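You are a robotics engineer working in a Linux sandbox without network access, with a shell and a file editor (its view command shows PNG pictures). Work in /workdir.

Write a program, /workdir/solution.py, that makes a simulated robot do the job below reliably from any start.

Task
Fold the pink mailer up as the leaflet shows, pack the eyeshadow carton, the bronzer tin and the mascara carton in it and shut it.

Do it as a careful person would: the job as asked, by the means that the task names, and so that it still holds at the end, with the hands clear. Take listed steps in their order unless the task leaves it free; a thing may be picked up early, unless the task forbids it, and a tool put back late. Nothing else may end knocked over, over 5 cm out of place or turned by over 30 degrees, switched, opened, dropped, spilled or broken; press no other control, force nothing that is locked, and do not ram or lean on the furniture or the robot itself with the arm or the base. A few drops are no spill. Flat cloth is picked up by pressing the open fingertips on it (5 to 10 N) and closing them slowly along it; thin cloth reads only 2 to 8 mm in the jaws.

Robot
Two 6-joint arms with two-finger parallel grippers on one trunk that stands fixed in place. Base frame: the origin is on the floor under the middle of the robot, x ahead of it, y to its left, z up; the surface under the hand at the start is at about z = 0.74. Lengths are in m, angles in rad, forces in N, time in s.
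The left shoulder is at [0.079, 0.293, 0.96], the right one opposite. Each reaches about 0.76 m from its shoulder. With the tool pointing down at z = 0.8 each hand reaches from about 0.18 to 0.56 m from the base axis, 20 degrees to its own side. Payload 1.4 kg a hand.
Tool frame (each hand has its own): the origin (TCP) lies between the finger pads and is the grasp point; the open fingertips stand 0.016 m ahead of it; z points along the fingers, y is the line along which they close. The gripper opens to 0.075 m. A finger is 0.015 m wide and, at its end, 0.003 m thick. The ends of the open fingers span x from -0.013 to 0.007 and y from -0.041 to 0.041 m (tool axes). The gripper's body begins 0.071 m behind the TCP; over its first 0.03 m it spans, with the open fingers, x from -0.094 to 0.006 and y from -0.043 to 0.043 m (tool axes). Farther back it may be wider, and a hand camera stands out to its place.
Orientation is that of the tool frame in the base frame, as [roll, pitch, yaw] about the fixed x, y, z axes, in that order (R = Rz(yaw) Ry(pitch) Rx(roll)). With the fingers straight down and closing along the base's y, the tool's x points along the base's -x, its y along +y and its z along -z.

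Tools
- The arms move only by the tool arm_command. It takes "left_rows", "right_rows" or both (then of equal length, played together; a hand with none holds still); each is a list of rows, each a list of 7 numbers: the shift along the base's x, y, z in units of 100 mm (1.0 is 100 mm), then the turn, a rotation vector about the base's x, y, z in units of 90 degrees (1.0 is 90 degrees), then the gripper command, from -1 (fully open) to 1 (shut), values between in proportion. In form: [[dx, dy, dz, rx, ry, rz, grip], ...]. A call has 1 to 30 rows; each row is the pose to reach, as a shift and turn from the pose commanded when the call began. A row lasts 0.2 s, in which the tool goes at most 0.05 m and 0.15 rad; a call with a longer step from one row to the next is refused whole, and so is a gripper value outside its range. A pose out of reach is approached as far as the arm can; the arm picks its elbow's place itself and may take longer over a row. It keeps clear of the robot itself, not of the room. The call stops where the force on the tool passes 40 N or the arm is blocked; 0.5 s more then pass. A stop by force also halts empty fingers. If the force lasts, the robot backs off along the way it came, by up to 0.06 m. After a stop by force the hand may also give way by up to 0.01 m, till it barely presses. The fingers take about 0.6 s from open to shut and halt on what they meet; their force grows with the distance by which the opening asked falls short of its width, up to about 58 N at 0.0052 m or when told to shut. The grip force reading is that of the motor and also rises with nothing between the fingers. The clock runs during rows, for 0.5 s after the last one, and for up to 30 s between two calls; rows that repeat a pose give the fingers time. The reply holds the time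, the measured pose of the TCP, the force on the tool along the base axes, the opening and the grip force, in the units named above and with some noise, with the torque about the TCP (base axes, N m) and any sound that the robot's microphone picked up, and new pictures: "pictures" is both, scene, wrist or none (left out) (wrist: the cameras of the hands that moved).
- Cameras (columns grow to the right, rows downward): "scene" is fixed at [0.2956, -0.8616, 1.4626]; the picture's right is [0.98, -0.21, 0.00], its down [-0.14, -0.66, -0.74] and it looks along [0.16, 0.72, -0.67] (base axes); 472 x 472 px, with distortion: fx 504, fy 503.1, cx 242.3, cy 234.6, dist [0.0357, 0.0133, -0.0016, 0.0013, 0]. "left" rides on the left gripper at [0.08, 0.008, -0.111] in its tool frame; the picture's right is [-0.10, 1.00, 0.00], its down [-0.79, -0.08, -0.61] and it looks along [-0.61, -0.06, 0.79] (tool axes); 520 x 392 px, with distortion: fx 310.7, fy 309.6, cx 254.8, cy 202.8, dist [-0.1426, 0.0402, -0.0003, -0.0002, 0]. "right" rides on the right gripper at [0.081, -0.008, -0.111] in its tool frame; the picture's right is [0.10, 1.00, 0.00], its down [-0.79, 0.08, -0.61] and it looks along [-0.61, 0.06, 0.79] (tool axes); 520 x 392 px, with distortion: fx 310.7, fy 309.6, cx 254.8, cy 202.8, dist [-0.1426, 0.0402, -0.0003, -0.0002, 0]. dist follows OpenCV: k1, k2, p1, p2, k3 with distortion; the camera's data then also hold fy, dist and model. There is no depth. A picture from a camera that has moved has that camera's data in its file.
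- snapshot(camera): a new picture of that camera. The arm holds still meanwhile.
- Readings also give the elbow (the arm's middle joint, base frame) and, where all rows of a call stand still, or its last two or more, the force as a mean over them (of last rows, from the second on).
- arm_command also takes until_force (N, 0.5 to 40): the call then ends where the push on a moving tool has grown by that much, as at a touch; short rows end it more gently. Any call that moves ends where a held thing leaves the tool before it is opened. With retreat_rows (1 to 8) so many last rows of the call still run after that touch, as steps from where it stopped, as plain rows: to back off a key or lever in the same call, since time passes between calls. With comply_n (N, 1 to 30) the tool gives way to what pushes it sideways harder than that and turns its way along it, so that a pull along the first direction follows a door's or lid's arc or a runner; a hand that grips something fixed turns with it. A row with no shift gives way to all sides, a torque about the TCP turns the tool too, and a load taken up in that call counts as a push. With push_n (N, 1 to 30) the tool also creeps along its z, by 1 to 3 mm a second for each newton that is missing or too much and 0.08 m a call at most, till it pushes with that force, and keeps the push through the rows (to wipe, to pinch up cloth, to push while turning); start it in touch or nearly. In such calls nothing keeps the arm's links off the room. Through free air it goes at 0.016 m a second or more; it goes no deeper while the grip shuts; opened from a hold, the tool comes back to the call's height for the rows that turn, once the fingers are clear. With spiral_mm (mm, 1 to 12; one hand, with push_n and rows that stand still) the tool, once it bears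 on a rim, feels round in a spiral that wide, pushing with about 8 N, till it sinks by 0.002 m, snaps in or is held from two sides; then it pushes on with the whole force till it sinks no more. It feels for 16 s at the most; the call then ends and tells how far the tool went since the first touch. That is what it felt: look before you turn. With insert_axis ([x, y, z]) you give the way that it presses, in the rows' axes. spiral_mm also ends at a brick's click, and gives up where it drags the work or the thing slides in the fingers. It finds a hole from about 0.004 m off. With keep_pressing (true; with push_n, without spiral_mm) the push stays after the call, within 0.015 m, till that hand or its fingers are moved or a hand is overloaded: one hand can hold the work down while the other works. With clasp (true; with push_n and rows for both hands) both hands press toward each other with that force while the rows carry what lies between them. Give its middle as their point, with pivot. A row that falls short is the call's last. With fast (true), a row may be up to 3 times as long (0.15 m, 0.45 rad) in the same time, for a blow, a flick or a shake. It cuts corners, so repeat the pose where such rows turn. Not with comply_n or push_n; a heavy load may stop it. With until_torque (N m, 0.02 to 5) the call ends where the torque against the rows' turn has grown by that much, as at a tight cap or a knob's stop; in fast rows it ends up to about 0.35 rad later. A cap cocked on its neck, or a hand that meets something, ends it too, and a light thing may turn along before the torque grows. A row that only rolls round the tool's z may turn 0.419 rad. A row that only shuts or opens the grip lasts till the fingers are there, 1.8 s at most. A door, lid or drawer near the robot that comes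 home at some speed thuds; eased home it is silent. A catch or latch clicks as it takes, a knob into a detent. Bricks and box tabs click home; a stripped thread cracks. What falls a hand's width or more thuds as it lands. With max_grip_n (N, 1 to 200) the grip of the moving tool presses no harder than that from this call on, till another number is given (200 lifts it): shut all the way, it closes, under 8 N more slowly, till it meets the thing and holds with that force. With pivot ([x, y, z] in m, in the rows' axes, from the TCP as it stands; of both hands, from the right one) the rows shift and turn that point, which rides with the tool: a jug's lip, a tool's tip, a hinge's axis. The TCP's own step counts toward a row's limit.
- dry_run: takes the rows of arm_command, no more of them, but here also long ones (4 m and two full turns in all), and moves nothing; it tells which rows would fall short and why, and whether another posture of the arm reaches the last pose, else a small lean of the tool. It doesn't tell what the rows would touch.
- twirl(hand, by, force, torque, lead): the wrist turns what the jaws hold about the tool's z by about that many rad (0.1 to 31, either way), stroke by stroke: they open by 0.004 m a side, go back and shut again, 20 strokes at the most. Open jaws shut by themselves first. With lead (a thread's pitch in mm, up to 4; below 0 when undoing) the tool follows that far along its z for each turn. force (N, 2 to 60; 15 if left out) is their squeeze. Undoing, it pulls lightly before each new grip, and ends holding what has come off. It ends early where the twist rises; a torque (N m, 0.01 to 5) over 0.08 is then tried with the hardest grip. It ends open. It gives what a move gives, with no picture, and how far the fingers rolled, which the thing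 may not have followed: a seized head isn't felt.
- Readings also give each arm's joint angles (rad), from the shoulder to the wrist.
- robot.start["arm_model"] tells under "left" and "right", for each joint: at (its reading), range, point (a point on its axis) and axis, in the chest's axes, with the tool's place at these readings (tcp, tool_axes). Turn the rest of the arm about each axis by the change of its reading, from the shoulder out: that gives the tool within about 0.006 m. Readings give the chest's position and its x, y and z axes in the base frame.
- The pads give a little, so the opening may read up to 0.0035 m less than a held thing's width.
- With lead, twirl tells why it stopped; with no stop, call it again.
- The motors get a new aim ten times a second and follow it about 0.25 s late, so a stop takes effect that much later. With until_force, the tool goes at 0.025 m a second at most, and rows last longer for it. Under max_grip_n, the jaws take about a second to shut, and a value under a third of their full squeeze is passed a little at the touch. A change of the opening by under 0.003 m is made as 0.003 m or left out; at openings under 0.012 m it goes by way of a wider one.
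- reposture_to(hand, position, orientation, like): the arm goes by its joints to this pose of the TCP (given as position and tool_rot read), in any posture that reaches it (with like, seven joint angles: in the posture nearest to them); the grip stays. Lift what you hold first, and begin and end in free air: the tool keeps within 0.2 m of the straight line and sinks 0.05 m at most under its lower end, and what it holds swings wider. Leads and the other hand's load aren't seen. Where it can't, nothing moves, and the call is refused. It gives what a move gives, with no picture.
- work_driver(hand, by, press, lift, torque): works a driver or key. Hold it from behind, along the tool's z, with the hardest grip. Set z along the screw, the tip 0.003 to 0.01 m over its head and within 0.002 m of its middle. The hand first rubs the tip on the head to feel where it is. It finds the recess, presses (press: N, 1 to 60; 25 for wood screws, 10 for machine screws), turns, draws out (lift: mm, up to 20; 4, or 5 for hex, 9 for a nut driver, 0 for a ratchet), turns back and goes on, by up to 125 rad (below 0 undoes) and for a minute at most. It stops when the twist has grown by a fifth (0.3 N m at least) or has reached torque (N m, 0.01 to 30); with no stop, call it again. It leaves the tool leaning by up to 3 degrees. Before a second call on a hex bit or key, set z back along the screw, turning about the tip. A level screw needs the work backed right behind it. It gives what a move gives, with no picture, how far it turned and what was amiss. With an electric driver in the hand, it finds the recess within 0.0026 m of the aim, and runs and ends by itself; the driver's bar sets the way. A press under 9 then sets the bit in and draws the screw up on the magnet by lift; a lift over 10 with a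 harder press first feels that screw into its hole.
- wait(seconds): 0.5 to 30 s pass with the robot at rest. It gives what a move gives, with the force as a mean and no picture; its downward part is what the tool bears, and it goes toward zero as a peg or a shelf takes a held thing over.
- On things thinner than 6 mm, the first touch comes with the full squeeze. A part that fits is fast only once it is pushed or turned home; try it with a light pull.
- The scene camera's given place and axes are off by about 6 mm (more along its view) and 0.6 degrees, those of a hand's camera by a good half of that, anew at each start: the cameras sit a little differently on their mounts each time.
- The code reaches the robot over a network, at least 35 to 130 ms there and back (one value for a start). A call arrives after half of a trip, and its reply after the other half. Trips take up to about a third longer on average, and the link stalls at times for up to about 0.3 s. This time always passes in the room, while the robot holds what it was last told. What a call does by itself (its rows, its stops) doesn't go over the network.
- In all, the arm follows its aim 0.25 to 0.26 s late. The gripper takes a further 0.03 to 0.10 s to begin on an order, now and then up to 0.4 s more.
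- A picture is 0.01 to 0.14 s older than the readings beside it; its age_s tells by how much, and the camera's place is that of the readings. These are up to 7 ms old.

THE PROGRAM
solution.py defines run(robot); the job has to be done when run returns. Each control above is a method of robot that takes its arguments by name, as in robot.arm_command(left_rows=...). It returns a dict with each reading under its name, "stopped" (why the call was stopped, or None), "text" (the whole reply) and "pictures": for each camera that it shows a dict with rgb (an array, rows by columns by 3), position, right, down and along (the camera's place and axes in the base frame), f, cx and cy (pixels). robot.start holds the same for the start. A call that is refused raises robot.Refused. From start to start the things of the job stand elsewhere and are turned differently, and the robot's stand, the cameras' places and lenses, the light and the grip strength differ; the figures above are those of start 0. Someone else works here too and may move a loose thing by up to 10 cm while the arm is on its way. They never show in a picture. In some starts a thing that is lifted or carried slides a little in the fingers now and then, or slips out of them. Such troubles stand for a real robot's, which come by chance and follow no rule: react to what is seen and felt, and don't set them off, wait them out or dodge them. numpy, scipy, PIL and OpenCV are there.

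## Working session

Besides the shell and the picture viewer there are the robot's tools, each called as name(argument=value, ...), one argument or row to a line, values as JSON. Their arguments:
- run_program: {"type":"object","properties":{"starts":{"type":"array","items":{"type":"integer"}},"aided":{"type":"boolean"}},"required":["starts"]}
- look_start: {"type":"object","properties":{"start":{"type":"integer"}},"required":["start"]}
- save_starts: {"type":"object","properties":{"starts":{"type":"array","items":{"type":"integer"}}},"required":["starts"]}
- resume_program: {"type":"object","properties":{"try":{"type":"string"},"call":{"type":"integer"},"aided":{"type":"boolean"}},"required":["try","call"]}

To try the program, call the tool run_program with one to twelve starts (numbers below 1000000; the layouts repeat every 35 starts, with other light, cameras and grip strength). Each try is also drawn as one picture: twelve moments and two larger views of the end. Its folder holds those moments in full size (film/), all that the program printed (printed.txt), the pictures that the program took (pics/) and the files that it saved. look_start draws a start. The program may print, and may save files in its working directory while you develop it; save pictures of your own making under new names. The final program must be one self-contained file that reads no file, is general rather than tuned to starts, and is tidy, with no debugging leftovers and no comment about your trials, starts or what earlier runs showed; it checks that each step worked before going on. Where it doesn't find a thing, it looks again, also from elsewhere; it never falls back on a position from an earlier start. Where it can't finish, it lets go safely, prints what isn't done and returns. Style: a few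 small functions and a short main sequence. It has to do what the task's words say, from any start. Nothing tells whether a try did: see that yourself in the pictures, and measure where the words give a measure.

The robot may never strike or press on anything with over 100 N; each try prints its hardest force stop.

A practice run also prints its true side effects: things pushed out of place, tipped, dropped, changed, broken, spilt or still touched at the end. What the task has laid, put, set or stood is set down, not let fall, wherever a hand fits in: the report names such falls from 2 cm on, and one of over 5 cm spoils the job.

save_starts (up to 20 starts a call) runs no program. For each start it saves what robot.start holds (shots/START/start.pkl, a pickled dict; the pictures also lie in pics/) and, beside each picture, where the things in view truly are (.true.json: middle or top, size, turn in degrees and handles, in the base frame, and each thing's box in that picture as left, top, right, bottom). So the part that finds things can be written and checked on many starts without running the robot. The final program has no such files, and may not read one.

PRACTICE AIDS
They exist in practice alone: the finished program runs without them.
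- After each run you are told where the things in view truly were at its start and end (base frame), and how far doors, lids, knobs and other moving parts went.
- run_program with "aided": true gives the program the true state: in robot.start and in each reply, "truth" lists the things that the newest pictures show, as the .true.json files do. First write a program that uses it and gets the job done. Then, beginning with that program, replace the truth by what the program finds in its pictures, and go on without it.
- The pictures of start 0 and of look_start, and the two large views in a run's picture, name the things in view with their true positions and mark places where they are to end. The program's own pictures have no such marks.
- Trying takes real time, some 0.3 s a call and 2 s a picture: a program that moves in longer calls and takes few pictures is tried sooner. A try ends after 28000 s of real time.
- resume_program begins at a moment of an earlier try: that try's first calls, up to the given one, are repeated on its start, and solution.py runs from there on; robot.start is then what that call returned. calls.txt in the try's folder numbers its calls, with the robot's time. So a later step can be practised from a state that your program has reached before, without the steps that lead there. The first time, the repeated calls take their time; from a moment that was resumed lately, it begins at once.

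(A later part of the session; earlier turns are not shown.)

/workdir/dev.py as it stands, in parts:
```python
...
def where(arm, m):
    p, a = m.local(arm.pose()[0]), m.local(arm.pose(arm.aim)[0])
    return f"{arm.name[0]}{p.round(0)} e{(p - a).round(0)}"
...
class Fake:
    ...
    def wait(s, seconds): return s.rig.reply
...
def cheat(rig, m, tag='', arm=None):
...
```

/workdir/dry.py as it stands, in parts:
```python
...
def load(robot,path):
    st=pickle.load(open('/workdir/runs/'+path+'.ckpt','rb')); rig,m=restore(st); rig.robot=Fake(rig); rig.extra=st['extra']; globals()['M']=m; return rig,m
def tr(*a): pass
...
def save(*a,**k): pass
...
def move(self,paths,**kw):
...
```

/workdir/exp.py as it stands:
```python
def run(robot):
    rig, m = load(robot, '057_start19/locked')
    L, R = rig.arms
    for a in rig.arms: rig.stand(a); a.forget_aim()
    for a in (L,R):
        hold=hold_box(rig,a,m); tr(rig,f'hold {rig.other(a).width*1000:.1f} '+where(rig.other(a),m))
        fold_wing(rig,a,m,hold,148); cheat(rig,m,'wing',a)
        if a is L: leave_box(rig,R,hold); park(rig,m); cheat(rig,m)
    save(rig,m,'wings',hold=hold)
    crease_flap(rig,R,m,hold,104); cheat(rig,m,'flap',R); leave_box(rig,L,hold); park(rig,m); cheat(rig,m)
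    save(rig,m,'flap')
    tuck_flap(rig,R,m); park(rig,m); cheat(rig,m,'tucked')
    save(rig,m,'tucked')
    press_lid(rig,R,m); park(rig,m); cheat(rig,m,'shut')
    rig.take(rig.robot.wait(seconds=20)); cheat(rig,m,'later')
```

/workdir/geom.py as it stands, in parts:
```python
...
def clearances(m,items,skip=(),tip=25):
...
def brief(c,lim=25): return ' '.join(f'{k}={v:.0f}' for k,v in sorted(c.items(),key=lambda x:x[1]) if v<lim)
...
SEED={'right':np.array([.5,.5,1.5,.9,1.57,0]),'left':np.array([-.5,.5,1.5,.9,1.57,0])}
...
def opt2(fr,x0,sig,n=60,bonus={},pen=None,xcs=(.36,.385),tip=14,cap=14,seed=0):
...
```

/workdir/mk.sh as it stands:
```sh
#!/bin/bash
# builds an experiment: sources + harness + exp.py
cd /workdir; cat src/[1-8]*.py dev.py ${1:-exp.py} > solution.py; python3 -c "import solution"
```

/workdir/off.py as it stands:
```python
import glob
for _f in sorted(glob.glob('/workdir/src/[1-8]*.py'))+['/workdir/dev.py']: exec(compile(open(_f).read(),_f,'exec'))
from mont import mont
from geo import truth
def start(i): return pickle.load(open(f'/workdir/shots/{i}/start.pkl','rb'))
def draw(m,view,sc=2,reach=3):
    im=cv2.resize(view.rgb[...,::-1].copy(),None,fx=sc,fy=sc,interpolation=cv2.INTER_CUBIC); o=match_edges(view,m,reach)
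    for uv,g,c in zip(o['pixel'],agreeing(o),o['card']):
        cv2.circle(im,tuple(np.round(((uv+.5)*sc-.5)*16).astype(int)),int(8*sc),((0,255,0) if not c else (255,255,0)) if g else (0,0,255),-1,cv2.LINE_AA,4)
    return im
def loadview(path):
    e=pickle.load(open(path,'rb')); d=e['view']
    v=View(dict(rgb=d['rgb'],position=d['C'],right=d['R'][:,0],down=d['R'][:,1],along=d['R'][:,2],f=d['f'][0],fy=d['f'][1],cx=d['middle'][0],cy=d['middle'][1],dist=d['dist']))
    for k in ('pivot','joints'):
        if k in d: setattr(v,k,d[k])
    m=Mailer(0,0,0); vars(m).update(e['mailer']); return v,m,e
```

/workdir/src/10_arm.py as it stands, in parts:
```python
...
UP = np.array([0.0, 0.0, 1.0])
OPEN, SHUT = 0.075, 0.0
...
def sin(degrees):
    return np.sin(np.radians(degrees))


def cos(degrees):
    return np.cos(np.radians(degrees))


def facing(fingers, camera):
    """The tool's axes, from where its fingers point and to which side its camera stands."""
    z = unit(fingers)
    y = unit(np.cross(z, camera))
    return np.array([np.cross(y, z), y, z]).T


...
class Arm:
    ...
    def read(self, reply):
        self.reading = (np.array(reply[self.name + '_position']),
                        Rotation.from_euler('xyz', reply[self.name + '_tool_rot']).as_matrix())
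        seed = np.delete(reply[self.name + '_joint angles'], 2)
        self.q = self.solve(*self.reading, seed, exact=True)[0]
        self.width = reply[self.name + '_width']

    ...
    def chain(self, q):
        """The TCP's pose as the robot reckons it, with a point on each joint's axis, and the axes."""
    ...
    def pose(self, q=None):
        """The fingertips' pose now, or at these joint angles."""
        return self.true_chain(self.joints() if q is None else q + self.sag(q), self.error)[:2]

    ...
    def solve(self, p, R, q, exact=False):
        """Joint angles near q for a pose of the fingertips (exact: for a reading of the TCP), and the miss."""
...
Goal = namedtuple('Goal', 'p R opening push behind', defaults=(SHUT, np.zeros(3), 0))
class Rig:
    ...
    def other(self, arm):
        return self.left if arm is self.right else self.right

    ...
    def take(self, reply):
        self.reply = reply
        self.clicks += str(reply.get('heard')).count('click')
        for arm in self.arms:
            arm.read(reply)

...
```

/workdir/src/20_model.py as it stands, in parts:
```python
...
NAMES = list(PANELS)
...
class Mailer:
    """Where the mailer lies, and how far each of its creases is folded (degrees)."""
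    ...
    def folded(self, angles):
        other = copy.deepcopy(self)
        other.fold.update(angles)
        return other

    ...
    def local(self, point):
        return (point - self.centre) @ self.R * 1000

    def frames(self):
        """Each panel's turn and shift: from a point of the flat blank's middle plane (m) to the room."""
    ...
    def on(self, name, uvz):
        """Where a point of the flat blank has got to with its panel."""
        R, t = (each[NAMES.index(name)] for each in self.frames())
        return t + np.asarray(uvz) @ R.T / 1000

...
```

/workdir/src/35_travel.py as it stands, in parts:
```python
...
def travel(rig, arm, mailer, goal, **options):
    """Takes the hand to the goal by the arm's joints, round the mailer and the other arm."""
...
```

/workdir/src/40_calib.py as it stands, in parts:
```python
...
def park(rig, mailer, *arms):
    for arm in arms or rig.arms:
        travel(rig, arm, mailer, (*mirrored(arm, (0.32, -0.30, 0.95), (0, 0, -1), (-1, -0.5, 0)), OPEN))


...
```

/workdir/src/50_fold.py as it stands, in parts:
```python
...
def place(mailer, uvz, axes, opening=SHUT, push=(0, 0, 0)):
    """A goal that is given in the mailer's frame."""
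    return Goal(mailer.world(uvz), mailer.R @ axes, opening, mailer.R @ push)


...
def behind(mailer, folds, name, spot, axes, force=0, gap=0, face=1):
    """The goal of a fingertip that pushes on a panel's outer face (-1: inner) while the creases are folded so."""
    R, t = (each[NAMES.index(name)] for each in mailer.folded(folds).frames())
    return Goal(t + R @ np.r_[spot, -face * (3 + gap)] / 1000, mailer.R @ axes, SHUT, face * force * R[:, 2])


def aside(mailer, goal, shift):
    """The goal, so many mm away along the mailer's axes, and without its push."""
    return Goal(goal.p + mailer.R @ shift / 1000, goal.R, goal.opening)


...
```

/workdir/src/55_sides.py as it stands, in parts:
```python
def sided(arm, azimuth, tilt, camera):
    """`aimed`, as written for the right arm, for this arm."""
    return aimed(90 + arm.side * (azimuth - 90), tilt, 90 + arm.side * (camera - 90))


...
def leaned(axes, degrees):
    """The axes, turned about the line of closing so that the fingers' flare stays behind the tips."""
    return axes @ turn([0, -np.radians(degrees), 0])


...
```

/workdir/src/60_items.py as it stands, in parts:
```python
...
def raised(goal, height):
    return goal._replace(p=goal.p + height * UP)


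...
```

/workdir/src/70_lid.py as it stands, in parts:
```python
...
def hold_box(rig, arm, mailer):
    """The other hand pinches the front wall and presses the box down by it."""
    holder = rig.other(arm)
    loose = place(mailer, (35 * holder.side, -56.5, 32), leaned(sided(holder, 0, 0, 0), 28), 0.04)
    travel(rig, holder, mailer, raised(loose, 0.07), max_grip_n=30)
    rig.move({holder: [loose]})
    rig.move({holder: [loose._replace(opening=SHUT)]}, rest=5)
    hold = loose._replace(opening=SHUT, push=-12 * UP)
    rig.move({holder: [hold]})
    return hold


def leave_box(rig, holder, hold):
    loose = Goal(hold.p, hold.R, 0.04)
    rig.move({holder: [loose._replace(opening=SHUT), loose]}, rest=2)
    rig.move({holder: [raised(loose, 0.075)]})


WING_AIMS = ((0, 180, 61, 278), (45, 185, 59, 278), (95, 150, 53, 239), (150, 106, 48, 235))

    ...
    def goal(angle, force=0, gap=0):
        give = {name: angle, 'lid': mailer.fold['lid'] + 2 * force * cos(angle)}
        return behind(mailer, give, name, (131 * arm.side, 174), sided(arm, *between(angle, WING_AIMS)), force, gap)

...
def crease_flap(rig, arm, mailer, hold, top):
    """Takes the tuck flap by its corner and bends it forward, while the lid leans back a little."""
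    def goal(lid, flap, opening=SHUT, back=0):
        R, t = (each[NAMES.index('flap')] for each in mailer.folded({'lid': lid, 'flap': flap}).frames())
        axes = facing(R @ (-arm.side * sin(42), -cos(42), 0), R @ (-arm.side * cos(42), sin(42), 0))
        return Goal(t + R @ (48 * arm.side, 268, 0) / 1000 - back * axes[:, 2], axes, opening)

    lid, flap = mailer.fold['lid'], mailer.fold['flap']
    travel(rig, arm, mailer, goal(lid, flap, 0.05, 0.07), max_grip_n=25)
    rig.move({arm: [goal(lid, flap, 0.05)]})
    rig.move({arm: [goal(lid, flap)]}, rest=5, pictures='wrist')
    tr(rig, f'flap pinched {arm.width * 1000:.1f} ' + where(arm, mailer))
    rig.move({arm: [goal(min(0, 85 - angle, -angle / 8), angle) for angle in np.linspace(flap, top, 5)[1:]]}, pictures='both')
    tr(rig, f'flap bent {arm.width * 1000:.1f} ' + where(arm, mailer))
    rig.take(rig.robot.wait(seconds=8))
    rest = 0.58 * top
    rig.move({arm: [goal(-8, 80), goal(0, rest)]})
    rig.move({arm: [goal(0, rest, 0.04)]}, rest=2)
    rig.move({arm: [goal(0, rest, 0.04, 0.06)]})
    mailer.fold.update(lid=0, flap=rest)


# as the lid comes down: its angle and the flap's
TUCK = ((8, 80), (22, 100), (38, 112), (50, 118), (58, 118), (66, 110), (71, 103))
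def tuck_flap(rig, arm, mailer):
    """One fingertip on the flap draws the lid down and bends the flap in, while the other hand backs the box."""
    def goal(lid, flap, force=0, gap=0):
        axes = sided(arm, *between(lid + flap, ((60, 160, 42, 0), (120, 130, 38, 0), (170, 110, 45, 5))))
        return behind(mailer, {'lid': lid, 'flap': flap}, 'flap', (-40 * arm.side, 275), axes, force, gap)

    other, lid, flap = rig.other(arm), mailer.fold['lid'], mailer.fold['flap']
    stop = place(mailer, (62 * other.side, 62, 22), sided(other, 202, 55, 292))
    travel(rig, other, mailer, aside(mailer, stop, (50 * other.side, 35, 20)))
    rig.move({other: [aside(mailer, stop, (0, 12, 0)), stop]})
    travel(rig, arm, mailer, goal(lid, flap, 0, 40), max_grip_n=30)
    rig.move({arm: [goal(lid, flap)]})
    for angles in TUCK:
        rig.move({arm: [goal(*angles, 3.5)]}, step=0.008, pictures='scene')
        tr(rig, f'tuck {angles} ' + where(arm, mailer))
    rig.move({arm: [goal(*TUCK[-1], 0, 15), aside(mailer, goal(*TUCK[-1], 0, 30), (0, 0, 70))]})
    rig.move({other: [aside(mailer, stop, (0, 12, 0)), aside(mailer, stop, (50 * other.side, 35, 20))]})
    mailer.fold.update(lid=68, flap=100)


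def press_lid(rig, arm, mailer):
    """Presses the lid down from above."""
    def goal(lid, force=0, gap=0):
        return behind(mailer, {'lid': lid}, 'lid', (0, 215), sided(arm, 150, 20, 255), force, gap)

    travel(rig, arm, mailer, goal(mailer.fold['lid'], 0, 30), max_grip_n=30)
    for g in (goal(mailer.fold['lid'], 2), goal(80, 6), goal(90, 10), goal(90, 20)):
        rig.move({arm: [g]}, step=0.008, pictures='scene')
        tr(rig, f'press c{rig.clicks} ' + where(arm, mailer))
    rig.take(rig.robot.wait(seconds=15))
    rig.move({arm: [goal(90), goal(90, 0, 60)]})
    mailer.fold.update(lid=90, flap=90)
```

```bash
cd /workdir && cat > t1.py <<'E'
exec(open('/workdir/geom.py').read())
BOX={'front':89,'back':89}
for s in ('left','right'): BOX.update({s+' outer wall':90,s+' wall top':88,s+' inner wall':92,s+' front ear':90,s+' back ear':90})
def hold(m,u=42,lean=30): return place(m,(-u,-56.5,32),leaned(sided(LA,0,0,0),lean),.003,-12*UP)
for ang,x0 in ((0,(180,61,278)),(45,(185,59,278)),(95,(165,58,255)),(150,(145,58,235))):
    def fr(m0,x):
        m=m0.folded(BOX).folded({'left wing':87,'right wing':ang})
        yield m,[(RA,behind(m,{},'right wing',(131,174),sided(RA,*x),2.4)),(LA,hold(m))],('front',)
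    print(ang,end=' '); opt2(fr,x0,(8,5,12),n=30,bonus={'right wing':6},xcs=(.375,.42))
for u in (-62,-80):
  def fr(m0,x):
    m=m0.folded(BOX).folded({'left wing':87,'right wing':87,'flap':60})
    yield m,[(LA,place(m,(u,62,22),sided(LA,*x)))]
    yield m,[(LA,place(m,(u-25,78,30),sided(LA,*x)))]
  for xcs in ((.375,.39),(.42,)): print(u,xcs,end=' '); opt2(fr,(198,55,290),(6,6,12),n=40,bonus={'back':6},xcs=xcs)
E
python3 t1.py
```

```text
0 [180, 58, 270] *RW=8 l:LW=9
45 [185, 59, 278] l:LW=9
95 [165, 58, 255] l:LW=9
150 [137, 76, 237] l:LW=9
-62 (0.375, 0.39) [199, 60, 288] l:LBE=8 *back=11
-62 (0.42,) [195, 45, 285] l:lid=5 *back=7
-80 (0.375, 0.39) [200, 55, 277] l:LOW=3 *back=13
-80 (0.42,) [191, 59, 275] l:LOW=1 *back=8
```

```bash
cd /workdir && python3 - <<'E'
s=open('src/70_lid.py').read()
s=s.replace("WING_AIMS = ((0, 180, 61, 278), (45, 185, 59, 278), (95, 150, 53, 239), (150, 106, 48, 235))","WING_AIMS = ((0, 180, 59, 273), (45, 185, 59, 278), (95, 165, 58, 255), (150, 139, 70, 236))")
s=s.replace("(35 * holder.side, -56.5, 32), leaned(sided(holder, 0, 0, 0), 28)","(42 * holder.side, -56.5, 32), leaned(sided(holder, 0, 0, 0), 30)")
s=s.replace("sided(other, 202, 55, 292)","sided(other, 199, 59, 288)").replace("(50 * other.side, 35, 20)","(45 * other.side, 22, 12)").replace("(0, 12, 0)","(0, 9, 0)")
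s=s.replace("rig.move({holder: [raised(loose, 0.075)]})","rig.move({holder: [loose._replace(p=loose.p - 0.03 * loose.R[:, 2] + 0.03 * UP)]})")
open('src/70_lid.py','w').write(s)
E
sed -i "s/    for a in (L,R):/    carry(rig,L,m,Mailer(.375,0,-90),(0,0,6)); park(rig,m); cheat(rig,m,'moved'); save(rig,m,'moved')\n    for a in (L,R):/" exp.py; ./mk.sh; LIM=6 python3 dry.py | grep -v ' [lr]:front=-[01]$'
```

```text
carry:82 l:front=6
fold_wing:38 r:front=-0 l:LW=1
fold_wing:38 l:front=-0 r:RW=1
crease_flap:58 r:lim=-40 r:RW=-1 l:front=-0 r:flap=4Traceback (most recent call last):
  File "/workdir/dry.py", line 35, in <module>
    exec(open('/workdir/'+(sys.argv[1] if len(sys.argv)>1 else 'exp.py')).read()); run(None); print('dry ok')
                                                                                   ~~~^^^^^^
  File "<string>", line 11, in run
  File "/workdir/src/70_lid.py", line 58, in crease_flap
    rig.move({arm: [goal(min(0, 85 - angle, -angle / 8), angle) for angle in np.linspace(flap, top, 5)[1:]]}, pictures='both')
    ~~~~~~~~^^^^^^^^^^^^^^^^^^^^^^^^^^^^^^^^^^^^^^^^^^^^^^^^^^^^^^^^^^^^^^^^^^^^^^^^^^^^^^^^^^^^^^^^^^^^^^^^^^^^^^^^^^^^^^^^^^
  File "/workdir/dry.py", line 24, in move
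    return _move(self,paths,**kw)
  File "/workdir/src/10_arm.py", line 209, in move
    for each in zip(*(arm.way_to(goal, count) for arm, goal in goals.items())):
                ~~~^^^^^^^^^^^^^^^^^^^^^^^^^^^^^^^^^^^^^^^^^^^^^^^^^^^^^^^^^^^
  File "/workdir/src/10_arm.py", line 209, in <genexpr>
    for each in zip(*(arm.way_to(goal, count) for arm, goal in goals.items())):
                      ~~~~~~~~~~^^^^^^^^^^^^^
  File "/workdir/dev.py", line 82, in way_checked
    out = _way(self, goal, count); p, R = self.pose(self.aim); e = np.linalg.norm(p - goal.p); an = np.degrees(np.linalg.norm(turn_of(R @ goal.R.T)))
  File "/workdir/src/10_arm.py", line 171, in way_to
    raise Trouble(f"a pose is out of the {self.name} arm's reach")
Trouble: a pose is out of the right arm's reach
```

```bash
cd /workdir && cat > t1.py <<'E'
exec(open('/workdir/geom.py').read())
BOX={'front':89,'back':89,'left wing':87,'right wing':87}
for s in ('left','right'): BOX.update({s+' outer wall':90,s+' wall top':88,s+' inner wall':92,s+' front ear':90,s+' back ear':90})
def hold(m,u=42,lean=30): return place(m,(-u,-56.5,32),leaned(sided(LA,0,0,0),lean),.003,-12*UP)
def flapgoal(m,beta,u,x,w=0):
    R,t=(e[NAMES.index('flap')] for e in m.frames()); z=R@(-sin(beta),-cos(beta),0); c=-R@(cos(beta),-sin(beta),0)
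    return Goal(t+R@(u,237+x,0)/1000,facing(z,c),w)
for xc in (.365,.385):
  m0=Mailer(xc,0,-90).folded(BOX)
  for beta,u,x in ((42,48,33),(52,48,40),(60,48,44)):
      q=SEED['right']; out=[]
      for phi,psi,w in ((0,0,.04),(-10,50,0),(-32,102,0),(-26,102,0),(-20,102,0),(0,60,.03)):
        m=m0.folded({'lid':phi,'flap':psi})
        c,qs=clearances(m,[(RA,flapgoal(m,beta,u,x,w),q),(LA,hold(m),SEED['left'])],skip=('flap','front'),tip=10); q=qs[0]
        out.append(brief({k:v for k,v in c.items() if k!='l:LW'},10))
      print(xc,beta,' | '.join(out))
E
python3 t1.py
```

```text
0.365 42  |  | r:RW=-0 | r:RW=-0 | r:RW=-0 | l:linkcard=-5
0.365 52  |  | r:RW=-0 | r:RW=-0 | r:RW=-0 | l:linkcard=-5
0.365 60  |  | r:RW=-0 | r:RW=-0 | r:RW=-0 | l:linkcard=-5
0.385 42  |  | r:RW=-0 | r:RW=-0 | r:RW=-0 | l:linkcard=-6
0.385 52  |  | r:RW=-0 | r:RW=-0 | r:RW=-0 | l:linkcard=-6
0.385 60  |  | r:RW=-0 | r:RW=-0 | r:RW=-0 | l:linkcard=-6
```

```bash
cd /workdir && python3 - <<'E'
s=open('t1.py').read()
s=s.replace("c=-R@","c=R@").replace("((42,48,33),(52,48,40),(60,48,44))","((30,25,35),(40,25,35),(50,20,38))").replace("u=42,lean=30","u=39,lean=38")
s+='''
q=LA.solve(*hold(m0)[:2],SEED['left'])[0]; print(q.round(2), m0.local(LA.chain(q)[2]).round())
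'''
open('t1.py','w').write(s)
E
python3 t1.py
```

```text
0.365 30  | l:LWT=9 | hands=-4 l:LWT=9 | hands=-12 l:LWT=9 | hands=-14 l:LWT=9 | l:linkcard=4
0.365 40  | l:LWT=9 | l:LWT=9 | hands=8 l:LWT=9 | hands=0 l:LWT=9 | l:linkcard=4
0.365 50  | l:LWT=9 | l:LWT=9 | l:LWT=9 | r:lim=9 l:LWT=9 | l:linkcard=4
0.385 30  | l:LWT=9 | hands=-4 l:LWT=9 | hands=-12 l:LWT=9 | hands=-14 l:LWT=9 | l:linkcard=3
0.385 40  | l:LWT=9 | l:LWT=9 | hands=8 l:LWT=9 | hands=0 l:LWT=9 | l:linkcard=3
0.385 50  | l:LWT=9 | l:LWT=9 | l:LWT=9 | l:LWT=9 | l:linkcard=3
[ 0.6   0.42  2.23  0.06  1.03 -0.85] [[-300. -325.  179.]
 [-289. -309.  220.]
 [-228. -220.  461.]
 [-133.  -81.  273.]
 [ -95.  -26.  223.]
 [ -93.  -55.  179.]]
```

```bash
cd /workdir && python3 - <<'E'
s=open('src/70_lid.py').read()
s=s.replace("facing(R @ (-arm.side * sin(42), -cos(42), 0), R @ (-arm.side * cos(42), sin(42), 0))","facing(R @ (-arm.side * sin(48), -cos(48), 0), R @ (arm.side * cos(48), -sin(48), 0))")
s=s.replace("(48 * arm.side, 268, 0)","(25 * arm.side, 273, 0)").replace("min(0, 85 - angle, -angle / 8)","min(78 - angle, -angle / 8)")
s=s.replace("(42 * holder.side, -56.5, 32), leaned(sided(holder, 0, 0, 0), 30)","(39 * holder.side, -56.5, 32), leaned(sided(holder, 0, 0, 0), 38)")
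s=s.replace("[goal(-8, 80), goal(0, rest)]","[goal(-12, 80), goal(-4, rest)]").replace("goal(0, rest, 0.04","goal(-4, rest, 0.03").replace("update(lid=0, flap=rest)","update(lid=-4, flap=rest)")
open('src/70_lid.py','w').write(s)
E
./mk.sh; LIM=6 python3 dry.py | grep -v '[0-9] [lr]:front=-[01]$'
```

```text
carry:82 l:front=6
fold_wing:38 r:front=-0 l:LW=1
fold_wing:38 l:front=-0 r:RW=1
crease_flap:58 l:front=-0 r:RW=-0
tuck_flap:81 l:back=4
tuck_flap:83 l:back=4
tuck_flap:85 l:back=4
tuck_flap:85 l:back=4
tuck_flap:85 l:back=4
tuck_flap:85 l:back=4
tuck_flap:85 l:back=4
tuck_flap:85 l:back=4
tuck_flap:85 l:back=4
tuck_flap:87 l:back=4
dry ok
```

resume_program(
  try="057_start19",
  call=247,
  aided=true,
)

```text
start 19: the program ran to its end; ended at 825 s after 89 calls; force stops 0; side effects: none; picture: runs/059_start19/film.png
truly, at the start (base frame, m): pink mailer middle [0.379, -0.035, 0.741], turned -87.0 degrees; eyeshadow carton middle [0.289, 0.272, 0.748], turned 73.0 degrees; pink mailer inside top [0.383, -0.035, 0.743], turned -87.0 degrees; bronzer tin middle [0.4, 0.297, 0.748], turned -75.0 degrees; mascara carton middle [0.331, -0.357, 0.749], turned -54.0 degrees; pink mailer right front ear middle [0.295, -0.16, 0.741], turned to -0.0 degrees (shut 90.0, open 0.0); pink mailer left front ear middle [0.283, 0.08, 0.741], turned to -0.0 degrees (shut 90.0, open 0.0); pink mailer left wall top middle [0.37, 0.137, 0.741], turned to 0.0 degrees (shut 90.0, open 0.0); pink mailer left outer wall middle [0.372, 0.099, 0.741], turned to -0.0 degrees (shut 90.0, open 0.0); pink mailer left inner wall middle [0.368, 0.176, 0.741], turned to 0.0 degrees (shut 90.0, open 0.0); pink mailer right outer wall middle [0.386, -0.169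, 0.741], turned to -0.0 degrees (shut 90.0, open 0.0); pink mailer front wall middle [0.288, -0.04, 0.741], turned to 0.0 degrees (shut 90.0, open 0.0); pink mailer right wall top middle [0.388, -0.208, 0.741], turned to 0.0 degrees (shut 90.0, open 0.0); pink mailer right inner wall middle [0.39, -0.246, 0.741], turned to 0.0 degrees (shut 90.0, open 0.0); pink mailer left back ear middle [0.464, 0.089, 0.741], turned to 0.0 degrees (shut 90.0, open 0.0); pink mailer right back ear middle [0.476, -0.15, 0.741], turned to 0.0 degrees (shut 90.0, open 0.0)
truly, at the end (base frame, m): pink mailer middle [0.279, -0.013, 0.741], turned -89.0 degrees; eyeshadow carton middle [0.289, 0.272, 0.748], turned 73.0 degrees; pink mailer inside top [0.283, -0.013, 0.743], turned -89.0 degrees; bronzer tin middle [0.511, 0.285, 0.748], turned -72.0 degrees; mascara carton middle [0.331, -0.357, 0.749], turned -54.0 degrees; pink mailer right lid wing middle [0.301, -0.101, 0.862], turned to 86.7 degrees (shut 90.0, open 0.0); pink mailer left lid wing middle [0.299, 0.076, 0.862], turned to 87.0 degrees (shut 90.0, open 0.0); pink mailer right wall top middle [0.28, -0.108, 0.812], turned to 93.4 degrees (shut 90.0, open 0.0); pink mailer right back ear middle [0.311, -0.107, 0.775], turned to 89.5 degrees (shut 90.0, open 0.0); pink mailer right outer wall middle [0.28, -0.111, 0.777], turned to 89.6 degrees (shut 90.0, open 0.0); pink mailer left wall top middle [0.278, 0.083, 0.813], turned to 86.0 degrees (shut 90.0, open 0.0); pink mailer right inner wall middle [0.28, -0.104, 0.777], turned to 86.0 degrees (shut 90.0, open 0.0); pink mailer left outer wall middle [0.278, 0.086, 0.777], turned to 89.6 degrees (shut 90.0, open 0.0); pink mailer tuck flap middle [0.286, -0.013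, 0.929], turned to 65.7 degrees (shut 90.0, open 0.0); pink mailer left inner wall middle [0.278, 0.079, 0.778], turned to 93.4 degrees (shut 90.0, open 0.0); pink mailer lid middle [0.326, -0.012, 0.867], turned to 7.8 degrees (shut 90.0, open 0.0)
truly, parts that move: pink mailer right front ear turns from 90 (shut) to 0 (open) degrees: -0 at the start, -0 to 89.5 on the way, 89.5 at the end; pink mailer left front ear turns from 90 (shut) to 0 (open) degrees: -0 at the start, -0 to 89.5 on the way, 89.5 at the end; pink mailer left wall top turns from 90 (shut) to 0 (open) degrees: 0 at the start, 0 to 86.2 on the way, 86 at the end; pink mailer left outer wall turns from 90 (shut) to 0 (open) degrees: -0 at the start, -0 to 89.6 on the way, 89.6 at the end; pink mailer left inner wall turns from 90 (shut) to 0 (open) degrees: 0 at the start, 0 to 93.4 on the way, 93.4 at the end; pink mailer right outer wall turns from 90 (shut) to 0 (open) degrees: -0 at the start, -0 to 89.6 on the way, 89.6 at the end; pink mailer front wall turns from 90 (shut) to 0 (open) degrees: 0 at the start, 0 to 91.1 on the way, 89.5 at the end; pink mailer right wall top turns from 90 (shut) to 0 (open) degrees: 0 at the start, 0 to 93.6 on the way, 93.4 at the end
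pinched 2.7 l[ -0. -59.  45.] e[-0. -2. -2.] @425,-1,1,-90,0 BW=89 FW=90 LBE=90 LFE=90 LIW=93 LOW=90 LWT=86 RBE=93 RFE=90 RIW=86 ROW=90 RWT=94
== moved @388,0,0,-90,0
[ckpt moved call 259 t=629]
hold 2.4 r[ 39. -58.  32.] e[-0. -1. -0.] 
left wing 37 l[-123.   32.  118.] e[1. 1. 0.] BW=91 LLW=31 RBE=90
left wing 92 l[-86.  14. 122.] e[ 1. -1.  2.] LLW=92
left wing 148 l[-52.  38. 120.] e[-1.  2. -1.] BW=88 LLW=148 lid=-4
== wing LLW=87 lid=-2
==  
hold 2.4 l[-38. -57.  31.] e[ 1. -0. -1.] @386,0,1,-90,0
right wing 37 r[122.  31. 120.] e[-1. -1.  2.] RLW=32
right wing 92 r[ 86.  15. 123.] e[-2. -0.  2.] lid=1 RLW=92
right wing 148 r[ 53.  38. 121.] e[ 2.  1. -1.] lid=-4 RLW=146
== wing lid=-2 RLW=87
[ckpt wings call 292 t=702]
flap pinched 2.4 r[ 25.  62. 212.] e[ 0. -1. -6.] 
flap bent 2.4 r[ 25.  70. 183.] e[ 0. -1.  5.] @391,1,0,-90,0 BW=85 lid=-13 TF=95
== flap @391,-1,0,-91,0 BW=89 lid=-4 TF=69
==  lid=-0 TF=56
[ckpt flap call 308 t=742]
tuck (8, 80) r[-38.   4. 183.] e[ 2. -2. -3.] @386,-1,0,-89,0 BW=91 lid=12 TF=73
tuck (22, 100) r[-38.  -1. 174.] e[ 2. 15. 16.] lid=15 TF=92
tuck (38, 112) r[-38.  -8. 162.] e[ 2. 23. 33.] lid=22 TF=110
tuck (50, 118) r[-38. -21. 124.] e[ 2. 15. 17.] lid=17 TF=127
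tuck (58, 118) r[-35. -29. 101.] e[ 5. 12.  7.] lid=6 TF=66
tuck (66, 110) r[-37. -36.  88.] e[ 3. 12.  7.] 
tuck (71, 103) r[-36. -43.  80.] e[ 4. 10.  8.] 
== tucked @386,-7,0,-85,0 TF=61
[ckpt tucked call 324 t=770]
press c0 r[  3.  35. 156.] e[  3. -13.  -4.] @373,-8,0,-86,0 lid=9
press c0 r[ 12. -37.  79.] e[ 12.  -6. -10.] @288,-15,0,-89,0 TF=63
press c0 r[ 17. -37.  56.] e[ 17.  -5. -18.] @284,-15,0,-90,0 TF=90
press c0 r[ 21. -39.  51.] e[ 21.  -7. -23.] @282,-16,0,-90,0 TF=94
== shut @279,-13,0,-89,0 TF=66
== later
```

```bash
cd /workdir
python3 - <<'E'
s=open('src/70_lid.py').read()
a=s.index('# as the lid comes down'); b=s.index('def press_lid')
s=s[:a]+'''# as the lid comes down: its angle, the flap's, and how far from the flap and how far off the lid the rear fingertip is
TUCK = ((0, 56, 2, 16), (8, 80, 12, 8), (16, 102, 24, 3), (27, 116, 32, 0), (40, 120, 34, 0), (52, 120, 34, 0), (65, 118, 34, 0))


def over_corner(arm, mailer, lid, flap, along, gap):
    """The goal of two fingertips that straddle the corner between lid and flap."""
    bent = mailer.folded({'lid': lid, 'flap': flap})
    front, rear = bent.on('flap', (-35 * arm.side, 277, -2)), bent.on('lid', (-35 * arm.side, 237 - along, -2 - gap))
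    out = arm.side * mailer.R[:, 0]
    axes = leaned(facing(np.cross(rear - front, mailer.R[:, 0]), out), 25)
    return Goal((front + rear) / 2, axes, np.linalg.norm(rear - front))


def tuck_flap(rig, arm, mailer):
    """Pinches the flap in and brings the lid down with it, while the other hand backs the box."""
    other = rig.other(arm)
    stop = place(mailer, (62 * other.side, 62, 22), sided(other, 199, 59, 288))
    away = [aside(mailer, stop, (0, 9, 0)), aside(mailer, stop, (45 * other.side, 22, 12))]
    travel(rig, other, mailer, away[1])
    rig.move({other: [away[0], stop]})
    path = [over_corner(arm, mailer, *knot) for knot in TUCK]
    travel(rig, arm, mailer, raised(path[0], 0.025), max_grip_n=30)
    rig.move({arm: path[:1]})
    for goal, knot in zip(path[1:], TUCK[1:]):
        rig.move({arm: [goal._replace(push=-3 * UP)]}, step=0.008, pictures='scene')
        tr(rig, f'tuck {knot[:2]} w{arm.width * 1000:.0f} ' + where(arm, mailer))
    for lid, opening, force in ((68, 0.06, 4), (76, OPEN, 7), (90, OPEN, 12)):
        rear = mailer.folded({'lid': lid}).on('lid', (-35 * arm.side, 203, -2))
        axes = path[-1].R
        rig.move({arm: [Goal(rear - axes[:, 1] * np.sign(axes[:, 1] @ mailer.R[:, 1]) * opening / 2, axes, opening, -force * UP)]}, step=0.008, pictures='scene')
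        tr(rig, f'down {lid} c{rig.clicks} ' + where(arm, mailer))
    rig.take(rig.robot.wait(seconds=10))
    rig.move({arm: [Goal(arm.pose()[0] + 0.07 * UP, axes, OPEN)]})
    rig.move({other: away})
    mailer.fold.update(lid=85, flap=92)


'''+s[b:]
open('src/70_lid.py','w').write(s)
E
cat > exp.py <<'E'
def run(robot):
    rig, m = load(robot, '059_start19/flap')
    L, R = rig.arms
    tuck_flap(rig,R,m); park(rig,m); cheat(rig,m,'tucked')
    save(rig,m,'tucked')
    if m.fold['lid']<60: return
    press_lid(rig,R,m); park(rig,m); cheat(rig,m,'shut')
    rig.take(rig.robot.wait(seconds=20)); cheat(rig,m,'later')
E
./mk.sh; LIM=4 python3 dry.py
```

```text
Traceback (most recent call last):
  File "/workdir/dry.py", line 35, in <module>
    exec(open('/workdir/'+(sys.argv[1] if len(sys.argv)>1 else 'exp.py')).read()); run(None); print('dry ok')
                                                                                   ~~~^^^^^^
  File "<string>", line 4, in run
  File "/workdir/src/70_lid.py", line 89, in tuck_flap
    travel(rig, arm, mailer, raised(path[0], 0.025), max_grip_n=30)
    ~~~~~~^^^^^^^^^^^^^^^^^^^^^^^^^^^^^^^^^^^^^^^^^^^^^^^^^^^^^^^^^
  File "/workdir/src/35_travel.py", line 72, in travel
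    raise Trouble(f"a pose is out of the {arm.name} arm's reach")
Trouble: a pose is out of the right arm's reach
```

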